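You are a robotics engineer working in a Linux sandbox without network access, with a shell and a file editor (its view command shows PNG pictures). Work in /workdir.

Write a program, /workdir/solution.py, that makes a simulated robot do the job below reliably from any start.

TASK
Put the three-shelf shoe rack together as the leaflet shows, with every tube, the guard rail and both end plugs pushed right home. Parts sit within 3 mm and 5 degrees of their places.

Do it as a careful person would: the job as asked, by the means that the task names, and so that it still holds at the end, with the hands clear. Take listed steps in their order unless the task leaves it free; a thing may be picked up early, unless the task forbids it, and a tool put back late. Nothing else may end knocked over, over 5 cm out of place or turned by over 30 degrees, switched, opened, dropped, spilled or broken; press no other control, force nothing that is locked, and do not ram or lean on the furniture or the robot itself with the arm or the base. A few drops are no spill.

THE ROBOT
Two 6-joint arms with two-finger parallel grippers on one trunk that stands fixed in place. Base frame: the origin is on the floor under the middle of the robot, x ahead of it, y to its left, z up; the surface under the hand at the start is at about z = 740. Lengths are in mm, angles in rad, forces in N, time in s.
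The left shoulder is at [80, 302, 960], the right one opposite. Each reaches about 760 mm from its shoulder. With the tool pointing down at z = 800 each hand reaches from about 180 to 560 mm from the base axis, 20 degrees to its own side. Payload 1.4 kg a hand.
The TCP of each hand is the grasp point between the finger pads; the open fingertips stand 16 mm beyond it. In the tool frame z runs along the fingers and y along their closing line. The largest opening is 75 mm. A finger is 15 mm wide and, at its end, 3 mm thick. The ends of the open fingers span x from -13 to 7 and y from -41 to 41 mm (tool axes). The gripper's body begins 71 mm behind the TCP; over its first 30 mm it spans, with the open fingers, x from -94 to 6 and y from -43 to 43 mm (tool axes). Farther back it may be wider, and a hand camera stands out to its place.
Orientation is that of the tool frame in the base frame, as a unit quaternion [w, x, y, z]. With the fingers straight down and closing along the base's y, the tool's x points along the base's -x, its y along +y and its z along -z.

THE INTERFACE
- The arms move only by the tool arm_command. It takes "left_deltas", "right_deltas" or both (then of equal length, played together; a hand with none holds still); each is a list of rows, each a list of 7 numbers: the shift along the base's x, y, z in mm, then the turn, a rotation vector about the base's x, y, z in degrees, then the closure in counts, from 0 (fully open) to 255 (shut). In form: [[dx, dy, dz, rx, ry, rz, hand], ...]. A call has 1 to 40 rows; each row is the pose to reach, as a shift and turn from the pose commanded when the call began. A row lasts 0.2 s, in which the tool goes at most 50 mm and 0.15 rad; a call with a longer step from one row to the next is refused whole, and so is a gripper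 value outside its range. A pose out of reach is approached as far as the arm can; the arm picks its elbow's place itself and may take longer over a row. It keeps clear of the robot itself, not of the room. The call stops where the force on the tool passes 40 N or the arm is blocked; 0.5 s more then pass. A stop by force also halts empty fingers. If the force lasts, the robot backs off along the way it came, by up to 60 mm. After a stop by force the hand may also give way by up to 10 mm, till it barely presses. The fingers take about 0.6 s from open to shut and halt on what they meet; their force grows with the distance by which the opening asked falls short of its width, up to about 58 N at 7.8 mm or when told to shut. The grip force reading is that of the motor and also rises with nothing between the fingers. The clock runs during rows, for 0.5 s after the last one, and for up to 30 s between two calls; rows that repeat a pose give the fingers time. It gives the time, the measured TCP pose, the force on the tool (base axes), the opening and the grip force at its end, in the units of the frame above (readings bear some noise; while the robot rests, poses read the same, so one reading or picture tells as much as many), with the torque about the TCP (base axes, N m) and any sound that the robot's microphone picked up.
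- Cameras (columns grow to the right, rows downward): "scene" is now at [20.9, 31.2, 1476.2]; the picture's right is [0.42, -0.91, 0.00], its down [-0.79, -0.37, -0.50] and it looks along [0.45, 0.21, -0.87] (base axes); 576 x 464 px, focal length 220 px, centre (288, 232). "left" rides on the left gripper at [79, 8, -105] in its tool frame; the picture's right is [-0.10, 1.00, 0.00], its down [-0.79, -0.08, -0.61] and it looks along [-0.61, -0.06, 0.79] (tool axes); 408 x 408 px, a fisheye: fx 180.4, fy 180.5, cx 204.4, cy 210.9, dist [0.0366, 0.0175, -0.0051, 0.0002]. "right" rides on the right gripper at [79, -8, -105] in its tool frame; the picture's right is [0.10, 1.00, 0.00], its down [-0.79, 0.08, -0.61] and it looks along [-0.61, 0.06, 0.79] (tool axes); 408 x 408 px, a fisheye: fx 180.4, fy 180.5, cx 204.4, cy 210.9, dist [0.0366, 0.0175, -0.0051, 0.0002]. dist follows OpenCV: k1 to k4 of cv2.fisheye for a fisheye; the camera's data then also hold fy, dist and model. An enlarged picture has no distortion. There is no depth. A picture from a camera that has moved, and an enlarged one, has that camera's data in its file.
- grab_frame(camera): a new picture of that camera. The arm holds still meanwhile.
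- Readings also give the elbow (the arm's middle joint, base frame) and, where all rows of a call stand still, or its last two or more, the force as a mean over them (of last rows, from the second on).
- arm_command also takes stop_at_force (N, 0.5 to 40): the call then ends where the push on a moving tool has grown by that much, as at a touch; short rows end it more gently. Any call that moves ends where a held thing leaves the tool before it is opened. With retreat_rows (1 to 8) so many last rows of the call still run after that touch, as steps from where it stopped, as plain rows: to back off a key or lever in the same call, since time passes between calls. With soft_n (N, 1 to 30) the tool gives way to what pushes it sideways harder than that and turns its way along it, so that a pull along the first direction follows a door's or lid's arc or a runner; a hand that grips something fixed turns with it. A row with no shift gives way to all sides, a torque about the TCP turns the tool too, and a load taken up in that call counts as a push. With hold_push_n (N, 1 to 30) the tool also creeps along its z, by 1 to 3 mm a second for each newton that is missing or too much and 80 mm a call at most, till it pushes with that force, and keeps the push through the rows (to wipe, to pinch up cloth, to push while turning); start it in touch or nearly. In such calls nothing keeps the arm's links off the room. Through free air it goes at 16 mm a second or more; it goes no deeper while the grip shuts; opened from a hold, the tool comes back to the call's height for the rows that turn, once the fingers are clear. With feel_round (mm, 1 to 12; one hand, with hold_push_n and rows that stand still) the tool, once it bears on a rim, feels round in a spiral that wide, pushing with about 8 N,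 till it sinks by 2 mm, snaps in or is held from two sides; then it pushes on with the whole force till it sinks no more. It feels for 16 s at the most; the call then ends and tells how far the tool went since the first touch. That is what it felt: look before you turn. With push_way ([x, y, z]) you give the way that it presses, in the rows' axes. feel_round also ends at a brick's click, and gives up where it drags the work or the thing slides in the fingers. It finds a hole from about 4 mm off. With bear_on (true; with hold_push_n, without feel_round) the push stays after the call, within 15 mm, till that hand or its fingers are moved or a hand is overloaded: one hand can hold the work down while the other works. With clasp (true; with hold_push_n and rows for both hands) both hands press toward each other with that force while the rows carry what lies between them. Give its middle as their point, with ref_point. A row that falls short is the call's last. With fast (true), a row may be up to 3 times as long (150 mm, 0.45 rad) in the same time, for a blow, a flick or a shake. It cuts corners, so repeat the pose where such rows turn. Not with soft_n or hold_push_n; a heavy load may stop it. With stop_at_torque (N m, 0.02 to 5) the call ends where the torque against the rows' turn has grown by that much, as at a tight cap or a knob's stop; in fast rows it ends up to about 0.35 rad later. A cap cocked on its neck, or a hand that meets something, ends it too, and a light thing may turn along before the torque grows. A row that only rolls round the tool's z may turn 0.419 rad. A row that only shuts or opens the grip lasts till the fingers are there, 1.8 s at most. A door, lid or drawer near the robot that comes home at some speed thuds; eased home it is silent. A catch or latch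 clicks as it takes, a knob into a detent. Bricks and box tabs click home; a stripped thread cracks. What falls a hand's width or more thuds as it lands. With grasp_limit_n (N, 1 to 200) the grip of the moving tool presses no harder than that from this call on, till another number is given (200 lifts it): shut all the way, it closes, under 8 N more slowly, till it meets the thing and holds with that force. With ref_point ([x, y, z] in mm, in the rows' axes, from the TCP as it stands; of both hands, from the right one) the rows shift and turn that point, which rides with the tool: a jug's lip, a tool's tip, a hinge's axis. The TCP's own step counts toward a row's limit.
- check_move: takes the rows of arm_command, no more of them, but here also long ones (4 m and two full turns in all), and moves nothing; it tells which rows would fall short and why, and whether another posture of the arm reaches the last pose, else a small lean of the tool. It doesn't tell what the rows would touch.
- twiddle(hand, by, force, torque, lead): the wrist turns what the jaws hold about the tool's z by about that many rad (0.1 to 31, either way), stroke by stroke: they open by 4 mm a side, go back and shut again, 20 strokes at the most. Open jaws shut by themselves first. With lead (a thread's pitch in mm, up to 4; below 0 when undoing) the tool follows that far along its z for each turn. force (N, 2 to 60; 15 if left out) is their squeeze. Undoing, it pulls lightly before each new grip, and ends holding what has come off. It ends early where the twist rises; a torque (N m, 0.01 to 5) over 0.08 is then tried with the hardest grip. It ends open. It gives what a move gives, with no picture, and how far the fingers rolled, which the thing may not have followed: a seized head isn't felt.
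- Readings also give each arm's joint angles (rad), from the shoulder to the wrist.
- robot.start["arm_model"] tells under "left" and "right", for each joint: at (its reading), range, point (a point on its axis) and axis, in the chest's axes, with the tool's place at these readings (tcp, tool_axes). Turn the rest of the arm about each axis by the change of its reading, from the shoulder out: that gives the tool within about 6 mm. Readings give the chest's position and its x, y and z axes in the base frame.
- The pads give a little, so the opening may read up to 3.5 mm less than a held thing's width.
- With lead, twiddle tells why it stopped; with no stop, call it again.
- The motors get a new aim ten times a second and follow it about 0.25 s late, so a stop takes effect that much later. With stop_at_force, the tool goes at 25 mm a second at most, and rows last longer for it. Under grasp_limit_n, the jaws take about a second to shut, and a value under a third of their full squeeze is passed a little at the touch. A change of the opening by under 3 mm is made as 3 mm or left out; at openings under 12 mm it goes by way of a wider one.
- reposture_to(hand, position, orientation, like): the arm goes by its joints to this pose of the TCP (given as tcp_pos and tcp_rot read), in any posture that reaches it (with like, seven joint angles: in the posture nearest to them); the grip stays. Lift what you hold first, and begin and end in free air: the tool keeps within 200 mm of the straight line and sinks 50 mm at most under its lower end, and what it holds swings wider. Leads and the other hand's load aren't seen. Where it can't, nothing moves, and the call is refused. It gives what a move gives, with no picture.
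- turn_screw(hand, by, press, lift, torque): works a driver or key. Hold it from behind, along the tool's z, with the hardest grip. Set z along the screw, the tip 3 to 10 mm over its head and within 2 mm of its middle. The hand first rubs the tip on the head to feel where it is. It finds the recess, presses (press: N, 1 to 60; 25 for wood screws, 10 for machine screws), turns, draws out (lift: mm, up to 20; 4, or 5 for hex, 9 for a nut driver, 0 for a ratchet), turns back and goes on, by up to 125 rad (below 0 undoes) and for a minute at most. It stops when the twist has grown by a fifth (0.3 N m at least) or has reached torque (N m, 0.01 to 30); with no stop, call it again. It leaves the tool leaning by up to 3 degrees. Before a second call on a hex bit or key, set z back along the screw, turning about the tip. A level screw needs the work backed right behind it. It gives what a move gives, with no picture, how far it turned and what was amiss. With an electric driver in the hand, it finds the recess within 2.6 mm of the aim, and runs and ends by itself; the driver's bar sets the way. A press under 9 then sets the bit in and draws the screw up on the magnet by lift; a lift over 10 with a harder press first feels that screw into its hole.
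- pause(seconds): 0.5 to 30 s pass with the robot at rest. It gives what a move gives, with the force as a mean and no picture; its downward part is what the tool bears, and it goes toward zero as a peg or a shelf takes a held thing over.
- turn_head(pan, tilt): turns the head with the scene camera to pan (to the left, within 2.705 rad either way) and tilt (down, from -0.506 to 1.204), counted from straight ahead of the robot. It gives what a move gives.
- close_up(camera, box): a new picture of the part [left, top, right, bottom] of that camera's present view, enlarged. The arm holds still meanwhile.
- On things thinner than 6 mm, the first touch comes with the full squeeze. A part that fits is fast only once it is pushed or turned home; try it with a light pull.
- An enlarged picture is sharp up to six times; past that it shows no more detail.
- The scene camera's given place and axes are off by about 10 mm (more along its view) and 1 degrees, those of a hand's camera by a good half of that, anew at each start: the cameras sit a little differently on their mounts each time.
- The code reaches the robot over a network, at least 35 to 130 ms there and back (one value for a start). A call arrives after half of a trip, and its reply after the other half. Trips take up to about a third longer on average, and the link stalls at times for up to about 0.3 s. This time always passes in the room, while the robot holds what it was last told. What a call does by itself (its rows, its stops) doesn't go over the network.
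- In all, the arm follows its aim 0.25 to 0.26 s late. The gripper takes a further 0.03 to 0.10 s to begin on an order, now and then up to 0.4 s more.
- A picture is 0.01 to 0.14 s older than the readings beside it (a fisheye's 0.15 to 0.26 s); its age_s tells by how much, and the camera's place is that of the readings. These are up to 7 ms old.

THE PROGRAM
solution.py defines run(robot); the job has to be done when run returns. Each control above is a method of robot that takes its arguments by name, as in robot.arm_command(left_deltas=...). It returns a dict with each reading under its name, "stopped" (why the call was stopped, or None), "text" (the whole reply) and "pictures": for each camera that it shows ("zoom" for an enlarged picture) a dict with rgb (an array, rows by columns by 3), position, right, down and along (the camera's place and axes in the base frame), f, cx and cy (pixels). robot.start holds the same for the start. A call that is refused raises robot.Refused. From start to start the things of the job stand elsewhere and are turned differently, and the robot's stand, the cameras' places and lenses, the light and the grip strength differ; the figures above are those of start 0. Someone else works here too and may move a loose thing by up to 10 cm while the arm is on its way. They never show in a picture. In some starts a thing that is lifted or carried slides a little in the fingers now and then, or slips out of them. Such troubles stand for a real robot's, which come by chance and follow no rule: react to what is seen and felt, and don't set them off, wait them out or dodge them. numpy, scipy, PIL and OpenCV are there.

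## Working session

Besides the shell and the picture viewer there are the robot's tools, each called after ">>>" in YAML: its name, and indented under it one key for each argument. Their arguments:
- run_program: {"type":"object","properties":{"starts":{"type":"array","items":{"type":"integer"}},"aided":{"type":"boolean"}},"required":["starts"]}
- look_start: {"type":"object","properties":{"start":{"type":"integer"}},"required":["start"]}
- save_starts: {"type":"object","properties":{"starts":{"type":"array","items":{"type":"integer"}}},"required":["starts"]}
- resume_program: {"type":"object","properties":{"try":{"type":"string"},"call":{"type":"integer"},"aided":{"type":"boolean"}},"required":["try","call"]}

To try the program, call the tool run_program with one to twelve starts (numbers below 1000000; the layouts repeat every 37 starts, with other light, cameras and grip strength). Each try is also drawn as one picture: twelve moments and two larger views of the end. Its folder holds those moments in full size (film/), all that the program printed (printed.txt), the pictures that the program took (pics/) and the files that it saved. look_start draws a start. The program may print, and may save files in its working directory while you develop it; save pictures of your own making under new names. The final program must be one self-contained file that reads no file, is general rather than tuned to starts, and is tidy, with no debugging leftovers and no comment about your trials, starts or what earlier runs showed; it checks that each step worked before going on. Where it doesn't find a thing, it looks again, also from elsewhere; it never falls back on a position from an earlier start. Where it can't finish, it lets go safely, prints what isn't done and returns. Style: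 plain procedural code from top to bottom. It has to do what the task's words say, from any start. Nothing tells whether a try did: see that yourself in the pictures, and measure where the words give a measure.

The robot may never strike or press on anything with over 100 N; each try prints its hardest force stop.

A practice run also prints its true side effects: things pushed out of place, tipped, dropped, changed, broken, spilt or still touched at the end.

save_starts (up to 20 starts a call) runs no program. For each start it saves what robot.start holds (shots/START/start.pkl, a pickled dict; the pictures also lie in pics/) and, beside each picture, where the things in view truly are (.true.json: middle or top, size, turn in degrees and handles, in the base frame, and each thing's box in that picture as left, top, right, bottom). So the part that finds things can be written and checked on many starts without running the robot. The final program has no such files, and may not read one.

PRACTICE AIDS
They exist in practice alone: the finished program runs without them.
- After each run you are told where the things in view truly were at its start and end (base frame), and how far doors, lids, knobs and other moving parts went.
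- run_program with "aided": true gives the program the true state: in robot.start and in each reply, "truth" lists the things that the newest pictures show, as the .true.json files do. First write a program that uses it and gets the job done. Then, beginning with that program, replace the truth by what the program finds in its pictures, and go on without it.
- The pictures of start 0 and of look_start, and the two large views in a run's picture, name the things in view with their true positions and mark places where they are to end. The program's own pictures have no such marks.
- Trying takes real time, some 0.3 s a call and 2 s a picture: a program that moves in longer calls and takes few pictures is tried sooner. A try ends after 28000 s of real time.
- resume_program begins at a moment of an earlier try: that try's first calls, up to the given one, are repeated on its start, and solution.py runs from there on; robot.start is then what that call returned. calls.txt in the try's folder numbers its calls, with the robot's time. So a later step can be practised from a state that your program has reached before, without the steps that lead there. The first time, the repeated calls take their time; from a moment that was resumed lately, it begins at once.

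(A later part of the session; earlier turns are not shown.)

```bash
cd /workdir && sed -n 346,760p src/steps.py
```

```text
    return levelled(new)


def see_rack():
    """Bring the rack's pose up to date from its uppermost shelf. Says how far it has moved."""
    old = S['rack'][-1]
    new = find_shelf_near(old)
    S['rack'] = [new @ inv(old) @ T for T in S['rack']]
    map_things()
    return np.linalg.norm(put(new, SOCKETS) - put(old, SOCKETS), axis=1).max()


def check_rack():
    """Make sure that the rack has stayed in its place while the left hand fetched a part."""
    before = where('left')
    if see_rack() > 8:
        raise Failed('the rack has been moved')
    if np.linalg.norm(where('left')[:3, 3] - before[:3, 3]) > 20:
        note('MISHAP rack was hidden')  # DEV
        travel('left', before, 25)


def base_place():
    """Where the base shelf has to lie for the left hand to reach all round the rack, or None if it lies there."""
    T, foot = S['rack'][0], S['left']['point'][0] + S['left']['x'][FOOT][:3]
    far = np.linalg.norm((put(T, SOCKETS) - foot)[:, :2], axis=1).max()
    beside = max([put(L, SOCKETS)[:, 1].max() for L in S['loose'] if L[1, 3] < T[1, 3]], default=-1e3)
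    y = max(foot[1], beside + HALF_LENGTH + 30)
    x = max(S['board'][1] + 1.5 * S['slide'] + HALF_WIDTH + 20, min(T[0, 3], foot[0] + 512))
    place = flat(x, y, RIM_Z, np.copysign(np.pi / 2, yaw_of(T)))
    too_far = far > max(655, np.linalg.norm((put(place, SOCKETS) - foot)[:, :2], axis=1).max() + 6)
    return place if too_far or T[1, 3] > y + 15 or T[0, 3] < x - 9 else None


def plan_base(T, place):
    """Grip on the base shelf, and the poses through which it is drawn to `place`, or part of the way there."""
    def rate(option, least):
        G, way = option
        return min(ease('left', [T @ G, shift(z=40) @ T @ G], 28, skip=[('rack', 0), 'table'], least=least),
                   ease('left', [pose @ G for pose in way], 20, skip=[('rack', 0), 'table'], least=least))

    goals = [(1 - share, blend(T, place, share)) for share in (1, 0.7, 0.4)]
    ways = [(cost, [flat(T[0, 3], goal[1, 3], RIM_Z, yaw_of(goal)), goal]) for cost, goal in goals]
    options = [(cost + abs(along) / 500, (bar_grip(end, np.sign(T[0, 1]), along, pitch), way))
               for cost, way in ways for end in (-1, 1) for along in range(-84, 40, 12) for pitch in range(35, 66, 5)]
    best, _ = easiest(options, rate, -0.8)
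    if best is None:
        raise Failed('no grip on the base shelf is within reach')
    note('base', T[:2, 3], place[:2, 3], best[1][1][:2, 3], 'grip', best[0][:2, 3], np.degrees(np.arcsin(-best[0][2, 2])), _)  # DEV
    return best


def bring_base_near():
    if S['left']['held']:
        let_go('left', 20)
        rise('left', 45, 15)
    for _ in range(5):
        see_rack()
        T, place = S['rack'][0], base_place()
        if place is None:
            return
        G, way = plan_base(T, place)
        grip('left', T, T @ G, shift(z=40) @ T @ G, 28, BAR_WIDTH, lambda: see_rack() < 3)
        take_up('left', T, SHELF_LOAD)
        for pose in (T, *way):
            line('left', tool_for('left', shift(z=6) @ pose), 12)
        S['left']['held']['weight'] = 0
        line('left', tool_for('left', way[-1]), 6, touch=True)
        let_go('left', 20)
        S['rack'] = way[-1:]
        map_things()
        rise('left', 45, 15)
    raise Failed('the base shelf does not come within reach')


# ---------------------------------------------------------------- the tubes

TUBE_LOAD = 0.2, np.array([0, 0, -80.0]), np.insert(np.linspace([0, 0, -5], [0, 0, -160], 12), 3, 6, axis=1)
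TUBE_TIP = np.array([0, 0, -TUBE_LENGTH])
TUBE_WIDTH = (7.0, 10.5)


def beside_socket(level, k):
    """Shift from a seated part to a place outside the socket, where the cameras see both its tip and the rim."""
    back = (S['left']['point'][0] - socket(level, k)) * [1, 1, 0]
    nearer = unit(back) * np.clip(np.linalg.norm(back) - 680, 0, 10)
    return shift(*np.sign(SOCKETS[k, 0]) * 20 * S['rack'][level][:3, 0] + nearer + (SOCKET_DEPTH + 12) * UP)


def turned_to(T, hold, heading):
    """Tool pose at `hold` in the frame of an upright part at T, turned round that part to this heading."""
    return flat(*T[:3, 3], np.radians(heading) - np.arctan2(hold[1, 2], hold[0, 2])) @ hold


def tube_seating(level, k, hold, least):
    """Best tool pose that seats a tube in socket k, with the tool at `hold` in the tube's frame, and its worth."""
    mouth = socket(level, k)
    out, view = bearing('left', mouth), np.degrees(np.arctan2(*(mouth - S['scene'][:3, 3])[1::-1]))

    def rate(G, least):
        hover = beside_socket(level, k) @ G
        sight = 0.6 + 0.4 * max(-1.2, in_sight('left', hover, mouth, [('rack', level), 'board']))
        return min(ease('left', [hover, G, G @ shift(z=-45)], 24, least=least), 1) * sight if sight > least else -9

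    top = post_top(level, k)
    options = [(abs(yaw) / 300 + max(0, 30 - abs(out + yaw - view)) / 60, turned_to(top, hold, out + yaw))
               for yaw in (0, -12, 12, -24, 24, -40, 40, 55)]
    return easiest(options, rate, least)


def plan_tube(level, k):
    """Which tube to take for socket k, with what tool pose, and how far under its top."""
    order = [(T[0, 3] if level else -T[1, 3]) for T in S['tubes']]
    plans = {}

    def rate_pick(option, least):
        n, G, depth = option
        poses = [G, shift(z=depth + 24) @ G, shift(z=TUBE_LENGTH + 20) @ G]
        return ease('left', poses, 24, skip=[('tube', n)], least=least)

    def rate(option, least):
        depth, pitch, short = option
        hold = tool(-depth * UP, 0, pitch) @ shift(z=-short)
        place, placing = tube_seating(level, k, hold, least)
        if place is None:
            return -9
        picks = [(abs(yaw) / 400 + (order[n] - min(order)) / 250 + 0.3 * misses_at(T),
                  (n, turned_to(T, hold, bearing('left', T[:3, 3]) + yaw), depth))
                 for n, T in enumerate(S['tubes']) for yaw in (0, -15, 15, -30, 30, -45, 45, -60, 60)]
        plans[option], picking = easiest(picks, rate_pick, least)
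        return min(placing, picking) if plans[option] else -9

    options = [(abs(pitch - 50) / 300 + (depth - 32) / 300 + short / 28, (depth, pitch, short))
               for depth in (32, 45, 53, 60, 70) for pitch in range(5, 70, 5) for short in (0, 7)]
    best, _ = easiest(options, rate, -0.8)
    note('plan tube', level, k, best, _)  # DEV
    if best is None:
        raise Failed('no tube is found that can be brought to a socket')
    return plans[best]


def rod_is_there(T, radius, skip):
    """Check a standing tube or sleeve (its top at T) with the hand's camera, and let the arm learn from it."""
    picture = close_view('left', put(T, [[0, 0, 6], [0, 0, -55]]), 14)
    for doubt in (1.5, 3.5):
        belief = dict(T=T, cov=spread(doubt, [1.5, 1.5, 0.01]))
        if see_sides(belief, picture, [0, 0, -6], [0, 0, -60], radius, skip):
            top_shows = see_end(belief, picture, np.zeros(3), UP, radius, skip)
            if top_shows and np.linalg.norm(belief['T'][:3, 3] - T[:3, 3]) < 3:
                learn_point('left', picture, T[:3, 3], belief['T'][:3, 3])
            told('there', belief, T)  # DEV
            return True
    told('there', belief, T)  # DEV
    return False


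def see_tube_over(level, k):
    """Measure the held tube against a socket, with the hand's camera and the scene camera."""
    T, mouth, skip = held_at('left'), socket(level, k), [('rack', level)]
    near = close_view('left', [mouth - 3 * UP, put(T, [0, 0, -115])], 14)
    far = close_view('scene', [mouth, put(T, [0, 0, -60])], 22)
    sight_mouth('left', near, mouth, SOCKET_MOUTH)
    beliefs = []
    for slid in (1, 2.5):
        belief = held_belief('left', slid * np.array([3, 2, 3]), [0.7, 2 * slid, 0.7])
        T = belief['T']  # DEV
        seen = [see_sides(belief, near, [0, 0, -155], [0, 0, -112], TUBE_RADIUS, skip),
                see_end(belief, near, TUBE_TIP, -UP, TUBE_RADIUS, skip, plain=True)]
        add_arm_doubt(belief, 'left')
        seen += [see_sides(belief, far, [0, 0, -155], [0, 0, -60], TUBE_RADIUS, skip),
                 see_end(belief, far, TUBE_TIP, -UP, TUBE_RADIUS, skip, plain=True)]
        told('tube', belief, T, TUBE_TIP)  # DEV
        beliefs.append((sum(seen), belief))
        if seen[0] and seen[2] and (seen[1] or seen[3]):
            break
    seen_held('left', max(beliefs, key=lambda b: b[0])[1]['T'])
    held_truth('tube', [0, 0, -82.5])  # DEV


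def upright_at(T, point, own=(0, 0, 0)):
    """The pose T, stood upright by the least turn and moved so that its own point lies at `point`."""
    T = rigid(turn(np.cross(T[:3, 2], UP)) @ T[:3, :3])
    return shift(*point - put(T, own)) @ T


def insert_tube(level, k):
    """Lower the held tube into socket k till it stands on the socket's floor."""
    for offset in ((0, 0), (0, 0), (3.5, 0), (-3.5, 0), (0, 3.5), (0, -3.5)):
        check_rack()
        see_tube_over(level, k)
        mouth, tip = socket(level, k) + [*offset, 0], put(S['left']['held']['pose'], TUBE_TIP)
        at_mouth = tool_for('left', upright_at(held_at('left'), mouth, TUBE_TIP))
        height = put(where('left'), tip)[2] - mouth[2]
        if height < 6:
            rise('left', 10 - height, 8)
        line('left', shift(z=9) @ at_mouth, 6)
        settle('left', shift(z=6) @ at_mouth, tip)
        line('left', shift(z=-14) @ at_mouth, 3.5, touch=True)
        depth = mouth[2] - put(where('left'), tip)[2]
        note('insert', DEV['e'], put(where('left'), tip) - mouth)  # DEV
        if depth > 6:
            line('left', shift(z=-SOCKET_DEPTH - 1) @ at_mouth, 5, touch=True)
            bear_down('left', 12)
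            depth = mouth[2] - put(where('left'), tip)[2]
            note('  deeper', put(where('left'), tip) - mouth)  # DEV
            if abs(depth - SOCKET_DEPTH) < 5.5:
                return
        line('left', shift(z=12) @ at_mouth, 8)
        line('left', beside_socket(level, k) @ shift(z=-SOCKET_DEPTH) @ at_mouth, 8)
    raise Failed('a tube does not go into its socket')


def take_tube(level, k):
    n, G, depth = plan_tube(level, k)
    T = S['tubes'][n]
    grip('left', T, G, shift(z=depth + 24) @ G, 24, TUBE_WIDTH, lambda: rod_is_there(T, TUBE_RADIUS, [('tube', n)]))
    del S['tubes'][n]
    take_up('left', T, TUBE_LOAD)
    line('left', shift(z=35) @ where('left'), 12)
    line('left', shift(z=TUBE_LENGTH + 20) @ G, 30)


def place_tube(level, k):
    if not S['left']['held']:
        take_tube(level, k)
    place, _ = tube_seating(level, k, inv(S['left']['held']['pose']), -1.5)
    if place is None:
        put_down('left')
        raise Failed('a tube is held so that it cannot be seated')
    travel('left', beside_socket(level, k) @ place)
    insert_tube(level, k)
    line('left', shift(z=0.5) @ where('left'), 5, touch=True)
    let_go('left', 24)
    S['posts'].append((level, k))
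    map_things()
    back_off('left')


def see_post(level, k):
    """Where the top of the tube in socket k is, if that shows, and whether its shaft shows."""
    T, skip = post_top(level, k), [('post', level, k), *named('wall')]
    picture = close_view('scene', put(T, [[0, 0, 0], [0, 0, -60]]), 20)
    belief = dict(T=T, cov=spread([2, 2, 0.05], 0.3))
    top = belief['T'][:3, 3] if see_mouth(belief, picture, np.zeros(3), TUBE_MOUTH, skip) else None
    shaft = see_sides(belief, picture, [0, 0, -8], [0, 0, -40], TUBE_RADIUS, skip)
    told('post', belief, T)  # DEV
    return top, shaft


def count_posts(level):
    """Bring up to date which sockets of a shelf hold a tube."""
    for k in range(4):
        top, shaft = see_post(level, k)
        if top is not None and shaft and (level, k) not in S['posts']:
            S['posts'].append((level, k))
        if top is None and not shaft and (level, k) in S['posts']:
            S['posts'].remove((level, k))
    map_things()


def place_tubes(level):
    for k in [k for end in ends_from_right(level) for k in end_sockets(level, end)[::-1]]:
        if (level, k) not in S['posts']:
            place_tube(level, k)
    park('left')
    see_rack()
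    count_posts(level)
    if len(S['posts']) < 4 * level + 4:
        raise Failed('a tube does not stand in its socket')


# ---------------------------------------------------------------- the panels

PANEL_BALLS = np.insert(grid(-112, 112, -112, -10, 17).reshape(-1, 3)[:, [0, 2, 1]], 3, 10, axis=1)
PANEL_LOAD = 0.6, np.array([0, 0, -60.0]), PANEL_BALLS
NEAR_SLEEVE, FAR_SLEEVE = np.array([-HALF_WIDTH, 0, 0]), np.array([HALF_WIDTH, 0, 0])
SLEEVE_DOWN = np.array([0, 0, -PANEL_HEIGHT])
SLEEVE_WIDTH = (12.0, 17.0)
PANEL_HOVER = 22.0
SLEEVE_APPROACH = shift(z=-42)


def panel_between(near, far):
    """Pose of an upright panel whose sleeves' lower ends are at these points."""
    return flat(*(near + far) / 2 - SLEEVE_DOWN, np.arctan2(*(far - near)[1::-1]))


def see_standing_panel(n):
    """Exact pose of a panel on the board, which may lean."""
    T, skip = S['panels'][n], named('panel')
    picture = close_view('scene', put(T, [NEAR_SLEEVE, FAR_SLEEVE, NEAR_SLEEVE + SLEEVE_DOWN]), 20)
    belief = dict(T=T, cov=spread([2, 2, 0.5], [4, 0.1, 1]))
    seen = [see_mouth(belief, picture, sleeve, SLEEVE_MOUTH, skip) for sleeve in (NEAR_SLEEVE, FAR_SLEEVE)]
    see_sides(belief, picture, NEAR_SLEEVE - 12 * UP, NEAR_SLEEVE - 100 * UP, SLEEVE_RADIUS, list(S['boxes']))
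    told('standing', belief, T)  # DEV
    if not any(seen):
        raise Failed('a panel is no longer where it was')
    return belief['T']


def panel_grip(T, seat, least):
    """Best tool pose, in the frame of the panel at T, for bringing that panel to `seat`, and its worth."""
    hover = shift(z=TUBE_LENGTH - SOCKET_DEPTH + PANEL_HOVER) @ seat

    def rate(G, least):
        worth = ease('left', [hover @ G, seat @ G, seat @ G @ shift(z=-45)], 26, skip=named('post'), least=least)
        if worth > least:
            picking = [T @ G, T @ G @ SLEEVE_APPROACH, shift(z=38) @ T @ G]
            worth = min(worth, ease('left', picking, 22, skip=named('panel'), least=least))
        return worth

    grips = [(abs(pitch - 45) / 300 + depth / 400 - yaw / 100,
              tool(NEAR_SLEEVE - depth * UP, yaw, pitch) @ shift(z=yaw / 4))
             for pitch in range(20, 66, 3) for depth in (13, 35, 50, 62) for yaw in (0, -6, -11, -15)]
    return easiest(grips, rate, least)


def plan_panel(level, end):
    """Which panel to take for one end of a shelf, and the tool's pose in its frame.

    The outer panels go first: only the inner two allow the flat grip that the upper level needs.
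    Those two are shared out so that the harder of their grips is as easy as can be.
    """
    rows, grips = [T[0, 3] for T in S['panels']], {}
    wanted = (min if len(rows) == 3 else max)(rows, default=0)

    def rate(n, least):
        grips[n], worth = panel_grip(S['panels'][n], panel_seat(level, end), least)
        if len(rows) == 2 and worth > least:
            worth = min(worth, panel_grip(S['panels'][1 - n], panel_seat(level, -end), least)[1])
        return worth if worth > least else -9

    n, _ = easiest([(abs(wanted - x) / (80 if len(rows) > 2 else 800), n) for n, x in enumerate(rows)], rate, -0.8)
    if n is None:
        raise Failed('no panel is found that can be brought to the rack')
    note('plan panel', n, rows[n], np.degrees(np.arcsin(-grips[n][2, 2])), np.degrees(np.arctan2(grips[n][1, 2], grips[n][0, 2])), grips[n][:3, 3], _)  # DEV
    return n, grips[n]


def far_sleeve_shows(T, q):
    """1 if the left arm, in this posture, leaves the scene camera a clear view of the far sleeve of a panel at T."""
    centres, radii = balls('left', q, S['left']['gap'], None)
    sight = np.linspace(S['scene'][:3, 3], put(T, [FAR_SLEEVE - 8 * UP, FAR_SLEEVE + SLEEVE_DOWN]), 60).reshape(-1, 3)
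    return min(1, (cdist(sight, centres) - radii).min() / 22)


def far_sleeve_in_sight():
    """Points along the held panel's far sleeve that the hand's camera sees past the near sleeve and the fingers."""
    T, camera = held_at('left'), camera_of('left')[:3, 3]
    centres, radii = (v[FIRST_FINGER_BALL:FIRST_LOAD_BALL] for v in present_balls('left'))
    aside = put(inv(T), camera)[1]
    points = np.linspace(FAR_SLEEVE - 115 * UP, FAR_SLEEVE - 8 * UP, 16)
    sight = np.linspace(camera, put(T, points + [0, np.copysign(SLEEVE_RADIUS, aside), 0]), 60)
    free = (np.linalg.norm(sight[:, :, None] - centres, axis=3) > radii).all((0, 2))
    points = points[np.cumprod(free) > 0]
    return points if abs(aside) > 20 and len(points) > 8 else points[:0]


def see_far_sleeve(belief, whole=None):
    """Work the far sleeve's outer edge into a belief about the held panel, from a camera that shows it."""
    T, points = belief['T'], far_sleeve_in_sight()
    if far_sleeve_shows(T, S['left']['q']) > 0.5:
        whole = whole or close_view('scene', put(T, [FAR_SLEEVE, FAR_SLEEVE + SLEEVE_DOWN]), 40)
        if see_cloth_edge(belief, whole, FAR_SLEEVE - 115 * UP, FAR_SLEEVE - 8 * UP, SLEEVE_RADIUS):
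            return True
    if not len(points):
        return False
    return see_cloth_edge(belief, close_view('left', put(T, points), 40), points[0], points[-1], SLEEVE_RADIUS)


def see_held_panel(mouth=None):
    """Measure how the panel lies in the fingers. With `mouth`, measure it against that top of a tube."""
    T, skip = held_at('left'), named('post')
    near_end = put(T, NEAR_SLEEVE + SLEEVE_DOWN)
    close = close_view('left', [near_end if mouth is None else mouth, near_end + 62 * UP], 14)
    corners = [NEAR_SLEEVE - 30 * UP, FAR_SLEEVE, NEAR_SLEEVE + SLEEVE_DOWN, FAR_SLEEVE + SLEEVE_DOWN]
    whole = close_view('scene', put(T, corners), 36)
    if mouth is not None:
        sight_mouth('left', close, mouth, TUBE_MOUTH)
    belief = held_belief('left', [2.5, 2, 2.5], [1, 1.5, 1])
    belief['cov'] += carried(spread(0, [0, 0, 3]), shift(HALF_WIDTH))
    T = belief['T']  # DEV
    see_sides(belief, close, NEAR_SLEEVE - 115 * UP, NEAR_SLEEVE - 60 * UP, SLEEVE_RADIUS, skip, 0.5)
    see_end(belief, close, NEAR_SLEEVE + SLEEVE_DOWN, -UP, SLEEVE_RADIUS, skip)
    add_arm_doubt(belief, 'left')
    see_sides(belief, whole, NEAR_SLEEVE - 115 * UP, NEAR_SLEEVE - 12 * UP, SLEEVE_RADIUS, skip, 0.5)
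    see_end(belief, whole, NEAR_SLEEVE + SLEEVE_DOWN, -UP, SLEEVE_RADIUS, skip)
    see_far_sleeve(belief, whole)
    told('panel', belief, T, NEAR_SLEEVE + SLEEVE_DOWN, FAR_SLEEVE + SLEEVE_DOWN)  # DEV
    seen_held('left', belief['T'])
    held_truth('panel', [0, 0, -61])  # DEV


def see_panel_twist():
    """Measure how far the held panel has turned about its near sleeve. Says how far that puts the far one off."""
    T = held_at('left')
    belief = dict(T=T, cov=carried(spread(0.1, [0.1, 0.1, 3]), shift(HALF_WIDTH)))
    see_far_sleeve(belief)
    seen_held('left', belief['T'])
    told('twist', belief, T, FAR_SLEEVE + SLEEVE_DOWN)  # DEV
    return np.linalg.norm(put(belief['T'], FAR_SLEEVE) - put(T, FAR_SLEEVE))


def bring_panel_to(hover):
    """Carry the held panel to `hover`. If its far sleeve would be hidden there, it is looked at on the way."""
    arm = S['left']

    def rate(T, least):
        G = tool_for('left', T)
        sight = far_sleeve_shows(T, joints_for('left', G, 2)[0])
        return min(ease('left', [G], arm['gap'], arm['held'], least=least), sight)

    if not len(far_sleeve_in_sight()) and far_sleeve_shows(hover, reach('left', tool_for('left', hover))) < 0.7:
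        options = [(abs(angle) / 300 + abs(y) / 1000 + x / 1000,
                    shift(-x, y) @ about(put(hover, NEAR_SLEEVE), np.radians(angle) * UP) @ hover)
```

```bash
cd /workdir && sed -n 760,1150p src/steps.py
```

```text
                    shift(-x, y) @ about(put(hover, NEAR_SLEEVE), np.radians(angle) * UP) @ hover)
                   for angle in range(-45, 16, 15) for x in (0, 40) for y in range(0, 321, 80)]
        shown, worth = easiest(options, rate)
        note('show panel', twist(inv(hover) @ shown), worth)  # DEV
        if worth > 0:
            travel('left', tool_for('left', shown))
            see_held_panel()
    travel('left', tool_for('left', hover))


def sleeve_misses(near, far):
    """Where the lower ends of the held panel's sleeves are, from the tops of their tubes."""
    return put(held_at('left'), [NEAR_SLEEVE + SLEEVE_DOWN, FAR_SLEEVE + SLEEVE_DOWN]) - [near, far]


def thread_far_sleeve(near, far, upright, tilted):
    """With the near sleeve on its tube, try round about till the far one goes down. Says whether it did."""
    for ahead, aside in ((0, 0), (0, 0), (0, 3.5), (0, -3.5), (2.5, 0), (-2.5, 0), (0, 7), (0, -7)):
        tried = shift(*ahead * upright[:3, 0]) @ about(near, aside / (2 * HALF_WIDTH) * UP)
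        for _ in range(3):
            off = see_panel_twist()
            tip = put(S['left']['held']['pose'], FAR_SLEEVE + SLEEVE_DOWN)
            settle('left', tool_for('left', shift(z=-10) @ tried @ tilted), tip, (1.5, 3), 2)
            if off < 4:
                break
        line('left', tool_for('left', shift(z=-20) @ tried @ upright), 3, touch=True)
        note('panel down', ahead, aside, sleeve_misses(near, far).ravel())  # DEV
        depths = -sleeve_misses(near, far)[:, 2]
        if depths.min() > 10 or depths[0] < 7:
            see_panel_twist()
            return depths.min() > 10 and np.linalg.norm(sleeve_misses(near, far)[1, :2]) < 5.5
        line('left', tool_for('left', shift(z=-10) @ tried @ tilted), 5)
    return False


def slide_panel_on(near, far):
    """Thread the held panel's sleeves over two tubes, the near one first."""
    upright = panel_between(near, far)
    tilted = about(near, upright[:3, 1] * -0.075) @ upright
    for _ in range(4):
        bring_panel_to(shift(z=PANEL_HOVER) @ upright)
        check_rack()
        see_held_panel(near)
        tip = put(S['left']['held']['pose'], NEAR_SLEEVE + SLEEVE_DOWN)
        line('left', tool_for('left', shift(z=6) @ tilted), 8)
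        settle('left', tool_for('left', shift(z=4) @ tilted), tip, within=(0.6, 2))
        note('panel above', DEV['e'], sleeve_misses(near, far).ravel())  # DEV
        line('left', tool_for('left', shift(z=-11) @ tilted), 3, touch=True)
        note('near sleeve', sleeve_misses(near, far).ravel())  # DEV
        if sleeve_misses(near, far)[0, 2] < -6 and thread_far_sleeve(near, far, upright, tilted):
            return
        note('MISHAP panel goes up again')  # DEV
        line('left', shift(z=PANEL_HOVER - sleeve_misses(near, far)[:, 2].min()) @ where('left'), 8)
    raise Failed('a panel does not go over its tubes')


def panel_seat(level, end):
    return panel_between(*[socket(level, k) for k in end_sockets(level, end)])


def see_wall(level, end):
    """Pose of the panel at one end of a shelf, and for each sleeve whether it is right down round its tube."""
    T, skip = panel_seat(level, end), [name for name in S['boxes'] if name not in named('panel') + named('tube')]
    picture = close_view('scene', put(T, [NEAR_SLEEVE, FAR_SLEEVE, NEAR_SLEEVE + SLEEVE_DOWN]), 25)
    belief = dict(T=T, cov=carried(spread([0.7, 0.7, 3], [0.3, 0.3, 2.5]), shift(HALF_WIDTH)))
    see_end(belief, picture, NEAR_SLEEVE + SLEEVE_DOWN, -UP, SLEEVE_RADIUS, skip)
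    see_sides(belief, picture, 0.8 * NEAR_SLEEVE, 0.88 * FAR_SLEEVE, 1.5, skip, 0.7)
    down = put(belief['T'], NEAR_SLEEVE)[2] < T[2, 3] + 4.5
    rims = []
    for top in put(T, [NEAR_SLEEVE, FAR_SLEEVE]):
        front = flat(*top, np.arctan2(*(S['scene'][:3, 3] - top)[1::-1]))
        rims.append(blueness(picture, put(front, grid(5.5, 7.5, -3.5, 3.5, 1, 0.5))))
    note('  rims', np.array(rims))  # DEV
    told('wall', belief, T, NEAR_SLEEVE, FAR_SLEEVE)  # DEV
    return belief['T'], [down and rim > 0.25 for rim in rims]


def lift_panel(T, G, skip):
    """Take the panel at T by its near sleeve and lift it off what it stands on."""
    grip('left', T, T @ G, T @ G @ SLEEVE_APPROACH, 22, SLEEVE_WIDTH,
         lambda: rod_is_there(T @ shift(*NEAR_SLEEVE), SLEEVE_RADIUS, skip))
    take_up('left', T, PANEL_LOAD)
    line('left', shift(z=35) @ T @ G, 10)
    rise('left', TUBE_LENGTH - SOCKET_DEPTH + PANEL_HOVER - 35, 25)


def tube_tops(level, end):
    """The tops of the near and the far tube at one end of a shelf."""
    seen = [(see_post(level, k)[0], post_top(level, k)[:3, 3]) for k in end_sockets(level, end)]
    return [planned if top is None else top for top, planned in seen]


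def place_panel(level, end):
    near, far = tube_tops(level, end)
    if not S['left']['held']:
        n, G = plan_panel(level, end)
        lift_panel(see_standing_panel(n), G, named('panel'))
        del S['panels'][n]
    for _ in range(3):
        map_things()
        G = inv(S['left']['held']['pose'])
        slide_panel_on(near, far)
        line('left', tool_for('left', shift(z=-3) @ panel_seat(level, end)), 15, touch=True)
        note('panel seated', (put(held_at('left'), [NEAR_SLEEVE, FAR_SLEEVE]) - put(panel_seat(level, end), [NEAR_SLEEVE, FAR_SLEEVE])).ravel())  # DEV
        let_go('left', 26)
        S['walls'].append((level, end))
        map_things()
        back_off('left')
        park('left')
        see_rack()
        T, sleeves_down = see_wall(level, end)
        if all(sleeves_down):
            return
        note('MISHAP panel is not down', sleeves_down)  # DEV
        near, far = tube_tops(level, end)
        S['walls'].remove((level, end))
        lift_panel(T, G, named('wall') + named('post'))
    raise Failed('a panel does not go over both its tubes')


def place_panels(level):
    for end in ends_from_right(level):
        if (level, end) not in S['walls']:
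            place_panel(level, end)


# ---------------------------------------------------------------- the upper shelves

def see_loose_shelf(n):
    """Bring a loose shelf's pose up to date. Says how far it has moved."""
    old = S['loose'][n]
    new = find_shelf_near(old)
    S['loose'][n] = new
    map_things()
    return np.linalg.norm(put(new, SOCKETS) - put(old, SOCKETS), axis=1).max()


def see_held_shelf(hand, rough=False):
    T = see_shelf(held_at(hand), spread(12, 3), rough)
    if T is None and not rough:
        return see_held_shelf(hand, True)
    if T is not None:
        note('held shelf', twist(inv(held_at(hand)) @ T) * [1, 1, 1, 57.3, 57.3, 57.3])  # DEV
        seen_held(hand, T)
    return T is not None


def shelf_seat(level):
    return shift(z=PITCH) @ S['rack'][level - 1]


def corner_misses(T, target):
    return put(T, SOCKETS) - put(target, SOCKETS)


def lift_shelf(hand, G):
    """Take the next loose shelf by an end bar and lift it off the table."""
    T = S['loose'][0]
    grip(hand, T, T @ G, shift(z=40) @ T @ G, 28, BAR_WIDTH, lambda: see_loose_shelf(0) < 3)
    del S['loose'][0]
    take_up(hand, T, SHELF_LOAD)
    line(hand, tool_for(hand, shift(z=3) @ T), 2)
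    line(hand, tool_for(hand, shift(z=60) @ T), 12)
    see_held_shelf(hand, True)


def giving_grips(T, end, least):
    """The grips by which the right hand can lift a shelf at T and leave room on that end bar for the left one."""
    side = np.sign(S['rack'][0][0, 1])
    return [G for G in (bar_grip(end, side, 72, 70), bar_grip(end, side, 70, 76))
            if ease('right', [T @ G, shift(z=120) @ T @ G], 28, skip=[('loose', 0)]) > least]


def push_shelf_out(end):
    """Push the next loose shelf away from the trunk, with the right hand's fingers in the slot beside an end bar."""
    T = S['loose'][0]
    by = next((by for by in range(10, 66, 5) if giving_grips(shift(by) @ T, end, 0.7)), 0)
    tip = put(T, [end * (HALF_LENGTH - 11.5), 0, -17])
    options = [(lean / 100 + abs(pitch - 80) / 300,
                about(tip, [0, np.radians(lean), 0]) @ tool(tip, 90, pitch) @ shift(z=-FINGER_CORNER[2]))
               for lean in (20, 25, 30, 35) for pitch in (70, 80, 90)]

    def rate(G, least):
        return ease('right', [shift(z=35) @ G, G, shift(by + 12) @ G], 0, skip=[('loose', 0)], least=least)

    G, _ = easiest(options, rate, -0.5)
    if G is None or not by:
        raise Failed('neither hand can take the shelf')
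    note('push shelf', by, G[:3, 2], _)  # DEV
    fingers('right', 0)
    travel('right', shift(z=35) @ G)
    if see_loose_shelf(0) < 3:
        settle('right', shift(z=16) @ G)
        line('right', G, 4, touch=True)
        note('  in slot', where('right')[:3, 3] - G[:3, 3])  # DEV
        line('right', shift(by + 12) @ G, 4, touch=True)
        line('right', shift(by, 0, 50) @ G, 10)
        S['loose'][0] = shift(by) @ T
    park('right')
    see_loose_shelf(0)


def fetch_shelf(grips, rate_placing):
    """Lift the next loose shelf with the right hand and pass it to the left one, on the same end bar."""
    side, foot = np.sign(S['rack'][0][0, 1]), S['right']['point'][0]
    end = min((-1, 1), key=lambda end: np.linalg.norm(put(S['loose'][0], [end * HALF_LENGTH, 0, 0]) - foot))
    for _ in range(3):
        if not giving_grips(S['loose'][0], end, 0):
            push_shelf_out(end)
    takings = []
    for along in (-70, -60):
        options = [(cost, G) for cost, G in grips if G[0, 3] * end > 0 and side * G[1, 3] == along]
        G, _ = easiest(options, rate_placing, 0)
        if G is not None:
            takings.append((G, shift(y=-10 * side, z=35) @ G))
    giving, plan = plan_hand_over(giving_grips(S['loose'][0], end, 0), takings, SHELF_LOAD, 28)
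    lift_shelf('right', giving)
    hand_over(*plan, 28, BAR_WIDTH, see_held_shelf, shift(z=RIM_Z - TABLE_Z))


def close_in(target, misses):
    """Bring the held part toward a pose. Small misses are made up only in part, as the joints overshoot them."""
    size = np.abs(misses).max()
    line('left', tool_for('left', blend(held_at('left'), target, 0.7 if size < 6 else 1)), min(8, 0.5 + size / 3))


def lower_shelf(level):
    """Set the held shelf on the four tubes below it, so that every corner goes down."""
    seat = shelf_seat(level)
    above = shift(z=SOCKET_DEPTH + 6) @ seat
    for _ in range(3):
        for _ in range(5):
            see_held_shelf('left')
            misses = corner_misses(held_at('left'), above)
            note('shelf misses', misses.T.ravel())  # DEV
            if np.abs(misses[:, :2]).max() < 1.5 and np.abs(misses[:, 2]).max() < 3:
                break
            close_in(above, misses)
        line('left', tool_for('left', shift(z=8) @ seat), 2.5, touch=True)
        S['left']['held']['weight'] = 0
        line('left', tool_for('left', shift(z=-6) @ seat), 2.5, touch=True)
        see_held_shelf('left')
        misses = corner_misses(held_at('left'), seat)
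        note('shelf down', misses.T.ravel())  # DEV
        if misses[:, 2].max() < 10:
            return
        line('left', tool_for('left', shift(z=15) @ above), 4)
    raise Failed('a shelf does not go onto its tubes')


def take_shelf(hover, seat):
    if not S['loose']:
        raise Failed('a shelf is not to be found')
    see_loose_shelf(0)
    T = S['loose'][0]
    grips = [(abs(along + 30) / 400 + abs(pitch - 40) / 300, bar_grip(end, np.sign(seat[0, 1]), along, pitch))
             for end in (-1, 1) for along in range(-70, 40, 10) for pitch in range(15, 66, 3)
             if (along + 106) * np.tan(np.radians(pitch)) > 17]

    def rate_placing(G, least):
        return ease('left', [hover @ G, seat @ G], 28, least=least)

    def rate_direct(G, least):
        picking = ease('left', [T @ G, shift(z=60) @ T @ G], 28, skip=[('loose', 0), 'table'], least=least)
        return min(rate_placing(G, least), picking)

    G, _ = easiest(grips, rate_direct, -0.3)
    if G is not None: note('shelf grip', twist(G), np.degrees(np.arcsin(-G[2, 2])), _)  # DEV
    if G is None:
        fetch_shelf(grips, rate_placing)
    else:
        lift_shelf('left', G)


def seat_shelf(level):
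    """Check that every corner of a shelf is right down on its tube, and press on one that is not."""
    for _ in range(4):
        park('left')
        T = see_shelf(S['rack'][level], spread(10, 2))
        if T is None:
            raise Failed('a shelf is not where it was put')
        heights = corner_misses(T, S['rack'][level])[:, 2]
        note('shelf sits', corner_misses(T, S['rack'][level]).T.ravel())  # DEV
        if heights.max() < 2.5:
            return
        press_on([put(T, SOCKETS[heights.argmax()])], 15)
    raise Failed('a shelf does not go right down')


def place_shelf(level):
    if len(S['rack']) == level:
        seat = shelf_seat(level)
        hover = shift(z=SOCKET_DEPTH + 30) @ seat
        if not S['left']['held']:
            take_shelf(hover, seat)
            check_rack()
        travel('left', tool_for('left', hover), 22)
        lower_shelf(level)
        let_go('left', 28)
        S['rack'].append(seat)
        map_things()
        draw_away('left', 35 * UP - 20 * where('left')[:3, 2], 12)
    seat_shelf(level)


# ---------------------------------------------------------------- the guard rail

RAIL_BALLS = np.array([[x, 0, 0, 8.0] for x in range(-200, 201, 20)]
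                      + [[end * HALF_LENGTH, 0, z, 8] for end in (-1, 1) for z in range(-70, 0, 15)])
RAIL_LOAD = 0.6, np.array([0, 0, -10.0]), RAIL_BALLS
RAIL_TIPS = np.array([[-HALF_LENGTH, 0, -RAIL_HEIGHT], [HALF_LENGTH, 0, -RAIL_HEIGHT]])
HOLDER_WIDTH = (16.0, 24.0)


def see_rail(belief, standing, skip):
    """Work the rail's bar and legs into a belief, and their tips unless it stands. Gives each seen leg's picture."""
    pictures = [None, None]
    for n in (1, 0):
        tip, top = RAIL_TIPS[n], RAIL_TIPS[n] * [1, 1, 0]
        picture = close_view('scene', put(belief['T'], [top, tip - 15 * UP, 0.5 * top]), 25)
        see_sides(belief, picture, 0.45 * top, 0.85 * top, TUBE_RADIUS, skip)
        if see_sides(belief, picture, top - 30 * UP, tip + (22 if standing else 2) * UP, TUBE_RADIUS, skip):
            pictures[n] = picture
            if not standing:
                see_end(belief, picture, tip, -UP, TUBE_RADIUS, skip, plain=True)
    return pictures


def see_held_rail(hand):
    belief = held_belief(hand, 2.5, [1.5, 3.5 if hand == 'right' else 1.5, 1.5])
    T = belief['T']  # DEV
    pictures = see_rail(belief, False, named('rack'))
    told('held rail', belief, T, *RAIL_TIPS)  # DEV
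    seen_held(hand, belief['T'])
    return pictures


def far_sockets():
    return np.array([socket(2, end_sockets(2, end)[1]) for end in ends_from_right(2)])


def rail_seat(mouths):
    return flat(*mouths.mean(0) + (RAIL_HEIGHT - SOCKET_DEPTH) * UP, np.arctan2(*(mouths[1] - mouths[0])[1::-1]))


def least_leg_depth(mouths):
    return (mouths - put(held_at('left'), RAIL_TIPS))[:, 2].min()


def insert_rail():
    """Bring both legs of the held rail into the far sockets and push it down.

    Once in, it is not lifted again: it would take the shelf along.
    """
    mouths, taken = far_sockets(), S['left']['held']
    for _ in range(4):
        for _ in range(5):
            S['left']['held'] = taken
            for mouth, picture in zip(mouths, see_held_rail('left')):
                if picture:
                    seen, score = find_ring(picture, picture['from'], mouth, 5, *SOCKET_MOUTH[:3])
                    note('  mouth', seen - mouth, score)  # DEV
                    mouth[:] = seen if score > SOCKET_MOUTH[3] else mouth
            seat = rail_seat(mouths)
            above = shift(z=SOCKET_DEPTH + 8) @ seat
            misses = put(held_at('left'), RAIL_TIPS) - put(above, RAIL_TIPS)
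            note('rail misses', misses.ravel())  # DEV
            if np.abs(misses[:, :2]).max() < 1.5 and np.abs(misses[:, 2]).max() < 3.5:
                break
            close_in(above, misses)
        line('left', tool_for('left', shift(z=4) @ seat), 2.5, touch=True)
        note('rail half', (put(held_at('left'), RAIL_TIPS) - mouths).ravel())  # DEV
        if least_leg_depth(mouths) > 3:
            line('left', tool_for('left', shift(z=-8) @ seat), 4, touch=True)
            for force in (5, 9):
                press('left', -force * UP, hold=2)
                note('rail down', (put(held_at('left'), RAIL_TIPS) - mouths).ravel())  # DEV
                if least_leg_depth(mouths) > 13:
                    break
            return
        line('left', tool_for('left', shift(z=6) @ above), 5)
    raise Failed('the rail does not go into its sockets')


def see_standing_rail(*doubt):
    """Bring the pose of the rail on the board up to date. Says how far it has moved."""
    old = S['rail']
    belief = dict(T=old, cov=spread(*doubt))
    seen = see_rail(belief, True, ['rail'])
    told('rail stands', belief, old)  # DEV
    if not any(seen):
```

```bash
cd /workdir && awk -F'[][ ]' '$2>=60 && $2<=104' runs/062_start266/trace.txt | cut -c1-200; echo ......; awk -F'[][ ]' '$2>=183 && $2<=262' runs/062_start266/trace.txt | cut -c1-200
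```

```text
[62 101s] tubes [1.25 1.24 1.24 1.24 1.23 1.23 1.23 1.22 1.   0.86]
[66 101s] panels [2.68 2.38 2.25 1.93 0.37 0.32]
[66 101s] CHECK ready at call 66 real 159
[66 101s] FALSIFY before bring_base_near
[67 101s] see_shelf 0 [680.13 300.69 778.     0.     0.   -79.62]
[68 101s] search 0.91 [641. 351.] -90.00
[69 101s] see_shelf 95 [640.15 350.7  778.    -0.    -0.   -89.63]
[69 101s] base [640.15 350.7 ] [607.88 307.71] [607.88 307.71] grip [211.4   0. ] 55.00 0.68
[73 118s] see_shelf 25 [640.15 350.67 778.     0.     0.   -89.68]
[79 128s]   missed by left [ 2.13 -0.2   5.31] [-0.21 -0.48 -0.27]
[84 135s] see_shelf 23 [609.1  305.51 778.     0.     0.   -90.28]
[84 135s] CHECK base_shelf at call 84 real 205
[84 135s] plan tube 0 3 (32, 30, 0) 0.89
[87 143s] there left sides 1.5 s4|left end 2.9 s2 turn [ 0.33 -0.17  0.  ] moved [ 0.44  0.55 -1.8 ] sd [1.4 0.3 0.4]
[95 160s] see_shelf 42 [609.14 305.68 778.    -0.    -0.   -90.23]
[97 160s] tube sight 0.93 [ 1.83 -1.2   0.  ]|left sides 1.8 s1|left end 3.1 s4|scene sides 1.7 s9|scene end 1.8 s1 turn [ 0.08  1.48 -0.06] moved [-3.3   2.98 -0.26] sd [0.8 0.5 0.9]
[100 167s] insert [-0.62  0.26 -0.65] [  0.39  -0.89 -14.82]
[102 170s]   deeper [ -0.43  -0.3  -19.  ]
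......
[185 306s] FALSIFY after take_tube
[187 310s] see_shelf 0 [589.1  330.7  778.    -0.    -0.   -90.24]
[189 318s] search 0.89 [609. 307.] -90.00
[190 318s] see_shelf 96 [610.21 306.68 778.    -0.    -0.   -90.46]
[190 318s] MISHAP the rack has been moved
[191 318s] see_shelf 95 [610.29 306.73 778.    -0.    -0.   -90.46]
[192 318s] search 0.92 [549. -61.] 0.00
[192 318s] search 0.89 [609. 307.] -90.00
[192 318s] search 0.87 [541. 759.] 0.00
[193 318s] see_shelf 123 [547.42 -59.78 778.    -0.    -0.     0.38]
[194 318s] see_shelf 100 [542.05 759.6  778.     0.    -0.     0.47]
[195 318s] post scene mouth 0.32 s- NO|scene sides 0.3 s- NO turn [0. 0. 0.] moved [0. 0. 0.] sd [2. 2. 0.]
[196 318s] post scene mouth 1.00 s0|scene sides 1.0 s5 turn [ 0.01  0.01 -0.  ] moved [ 0.55 -0.22  0.  ] sd [0.4 0.3 0. ]
[197 318s] post scene mouth 0.99 s0|scene sides 1.7 s0 turn [-0.01 -0.    0.  ] moved [-0.99  0.06 -0.  ] sd [0.4 0.2 0. ]
[198 318s] post scene mouth 1.00 s0|scene sides 1.7 s3 turn [-0.18 -0.02 -0.  ] moved [-0.11  0.62 -0.  ] sd [0.4 0.2 0. ]
[202 318s] tubes [1.23 1.23 1.23 1.23 0.86 0.86]
[206 318s] panels [2.29 2.21 2.19 2.11 0.34 0.33]
[208 332s] see_shelf 95 [610.29 306.74 778.    -0.    -0.   -90.46]
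[210 332s] tube sight 0.86 [ 0.56 -0.22  0.  ]|left sides 2.0 s3|left end 2.3 s1|scene sides 1.5 s11 turn [ 0.61  0.26 -0.01] moved [-2.13 -2.28 -1.04] sd [1.1 0.8 1.7]
[214 340s] insert [0.01 0.39 1.62] [ -0.09   0.49 -12.84]
[216 344s]   deeper [ -0.95   0.12 -18.45]
[221 356s] see_shelf 91 [608.76 306.93 778.    -0.    -0.   -90.17]
[222 356s] post scene mouth 1.00 s0|scene sides 1.5 s1 turn [-0.1 -0.1 -0. ] moved [-0.73 -0.21 -0.  ] sd [0.3 0.3 0. ]
[223 356s] post scene mouth 1.00 s0|scene sides 1.1 s11 turn [-0.09 -0.06  0.  ] moved [-0.58  0.17 -0.  ] sd [0.4 0.3 0. ]
[224 356s] post scene mouth 0.99 s0|scene sides 1.7 s1 turn [-0.1  -0.01 -0.  ] moved [-1.2   0.31 -0.  ] sd [0.4 0.2 0. ]
[225 356s] post scene mouth 1.00 s0|scene sides 1.9 s1 turn [-0.1  -0.01 -0.  ] moved [-0.    0.55 -0.  ] sd [0.4 0.2 0. ]
[225 356s] CHECK lower_tubes at call 225 real 559
[225 356s] FALSIFY before place_panel
[226 356s] post scene mouth 0.29 s- NO|scene sides 0.6 s- NO turn [0. 0. 0.] moved [0. 0. 0.] sd [2. 2. 0.]
[227 356s] post scene mouth 0.04 s- NO|scene sides 0.3 s- NO turn [0. 0. 0.] moved [0. 0. 0.] sd [2. 2. 0.]
[227 356s] plan panel 3 462.47 65.00 -15.00 [-115.63    0.41   -9.6 ] -0.59
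[228 356s] standing scene mouth 0.78 s0|scene mouth 0.67 s0|scene sides 2.3 s2 turn [-0.36 -0.02  0.  ] moved [-0.27  0.4   0.07] sd [0.4 0.4 0.5]
[231 369s] there left sides 2.0 s4|left end 2.6 s0 turn [-0.03 -0.44  0.  ] moved [ 2.59 -0.62 -0.14] sd [1.1 0.5 0.8]
[240 388s] see_shelf 0 [583.76 336.93 778.    -0.    -0.   -90.17]
[242 395s] search 0.89 [653. 263.] -95.00
[243 395s] see_shelf 97 [652.61 262.49 778.    -0.    -0.   -96.42]
[243 395s] MISHAP the rack has been moved
[244 395s] see_shelf 91 [652.59 262.52 778.    -0.    -0.   -96.42]
[245 395s] search 0.89 [549. -69.] 0.00
[245 395s] search 0.89 [653. 263.] -95.00
[245 395s] search 0.87 [541. 759.] 0.00
[246 395s] see_shelf 121 [549.6  -66.95 778.    -0.    -0.    -1.44]
[247 395s] see_shelf 100 [542.05 759.6  778.     0.    -0.     0.47]
[248 395s] post scene mouth 1.00 s0|scene sides 1.1 s7 turn [0.08 0.07 0.  ] moved [ 0.1  -0.84 -0.  ] sd [0.4 0.3 0. ]
[249 395s] post scene mouth 1.00 s0|scene sides 1.5 s1 turn [0.07 0.04 0.  ] moved [-0.15 -0.66 -0.  ] sd [0.5 0.3 0. ]
[250 395s] post scene mouth 1.00 s0|scene sides 2.0 s1 turn [-0.02 -0.   -0.  ] moved [-0.98 -0.8  -0.  ] sd [0.4 0.2 0. ]
[251 395s] post scene mouth 1.00 s0|scene sides 1.8 s9 turn [-0.19 -0.   -0.  ] moved [-1.   -0.44 -0.  ] sd [0.5 0.2 0. ]
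[255 395s] tubes [1.26 1.25 1.24 1.23 0.96 0.82]
[259 395s] panels [2.32 2.22 2.21 0.35 0.3 ]
[260 395s] post scene mouth 1.00 s0|scene sides 2.0 s1 turn [-0.02 -0.   -0.  ] moved [-0.97 -0.78 -0.  ] sd [0.4 0.2 0. ]
[261 395s] post scene mouth 1.00 s0|scene sides 1.8 s5 turn [-0.13 -0.   -0.  ] moved [-0.75 -0.58 -0.  ] sd [0.5 0.2 0. ]
[261 395s] MISHAP the left hand cannot reach [ 513.   66. 1060.]
[262 395s] see_shelf 91 [652.59 262.52 778.    -0.    -0.   -96.42]
```

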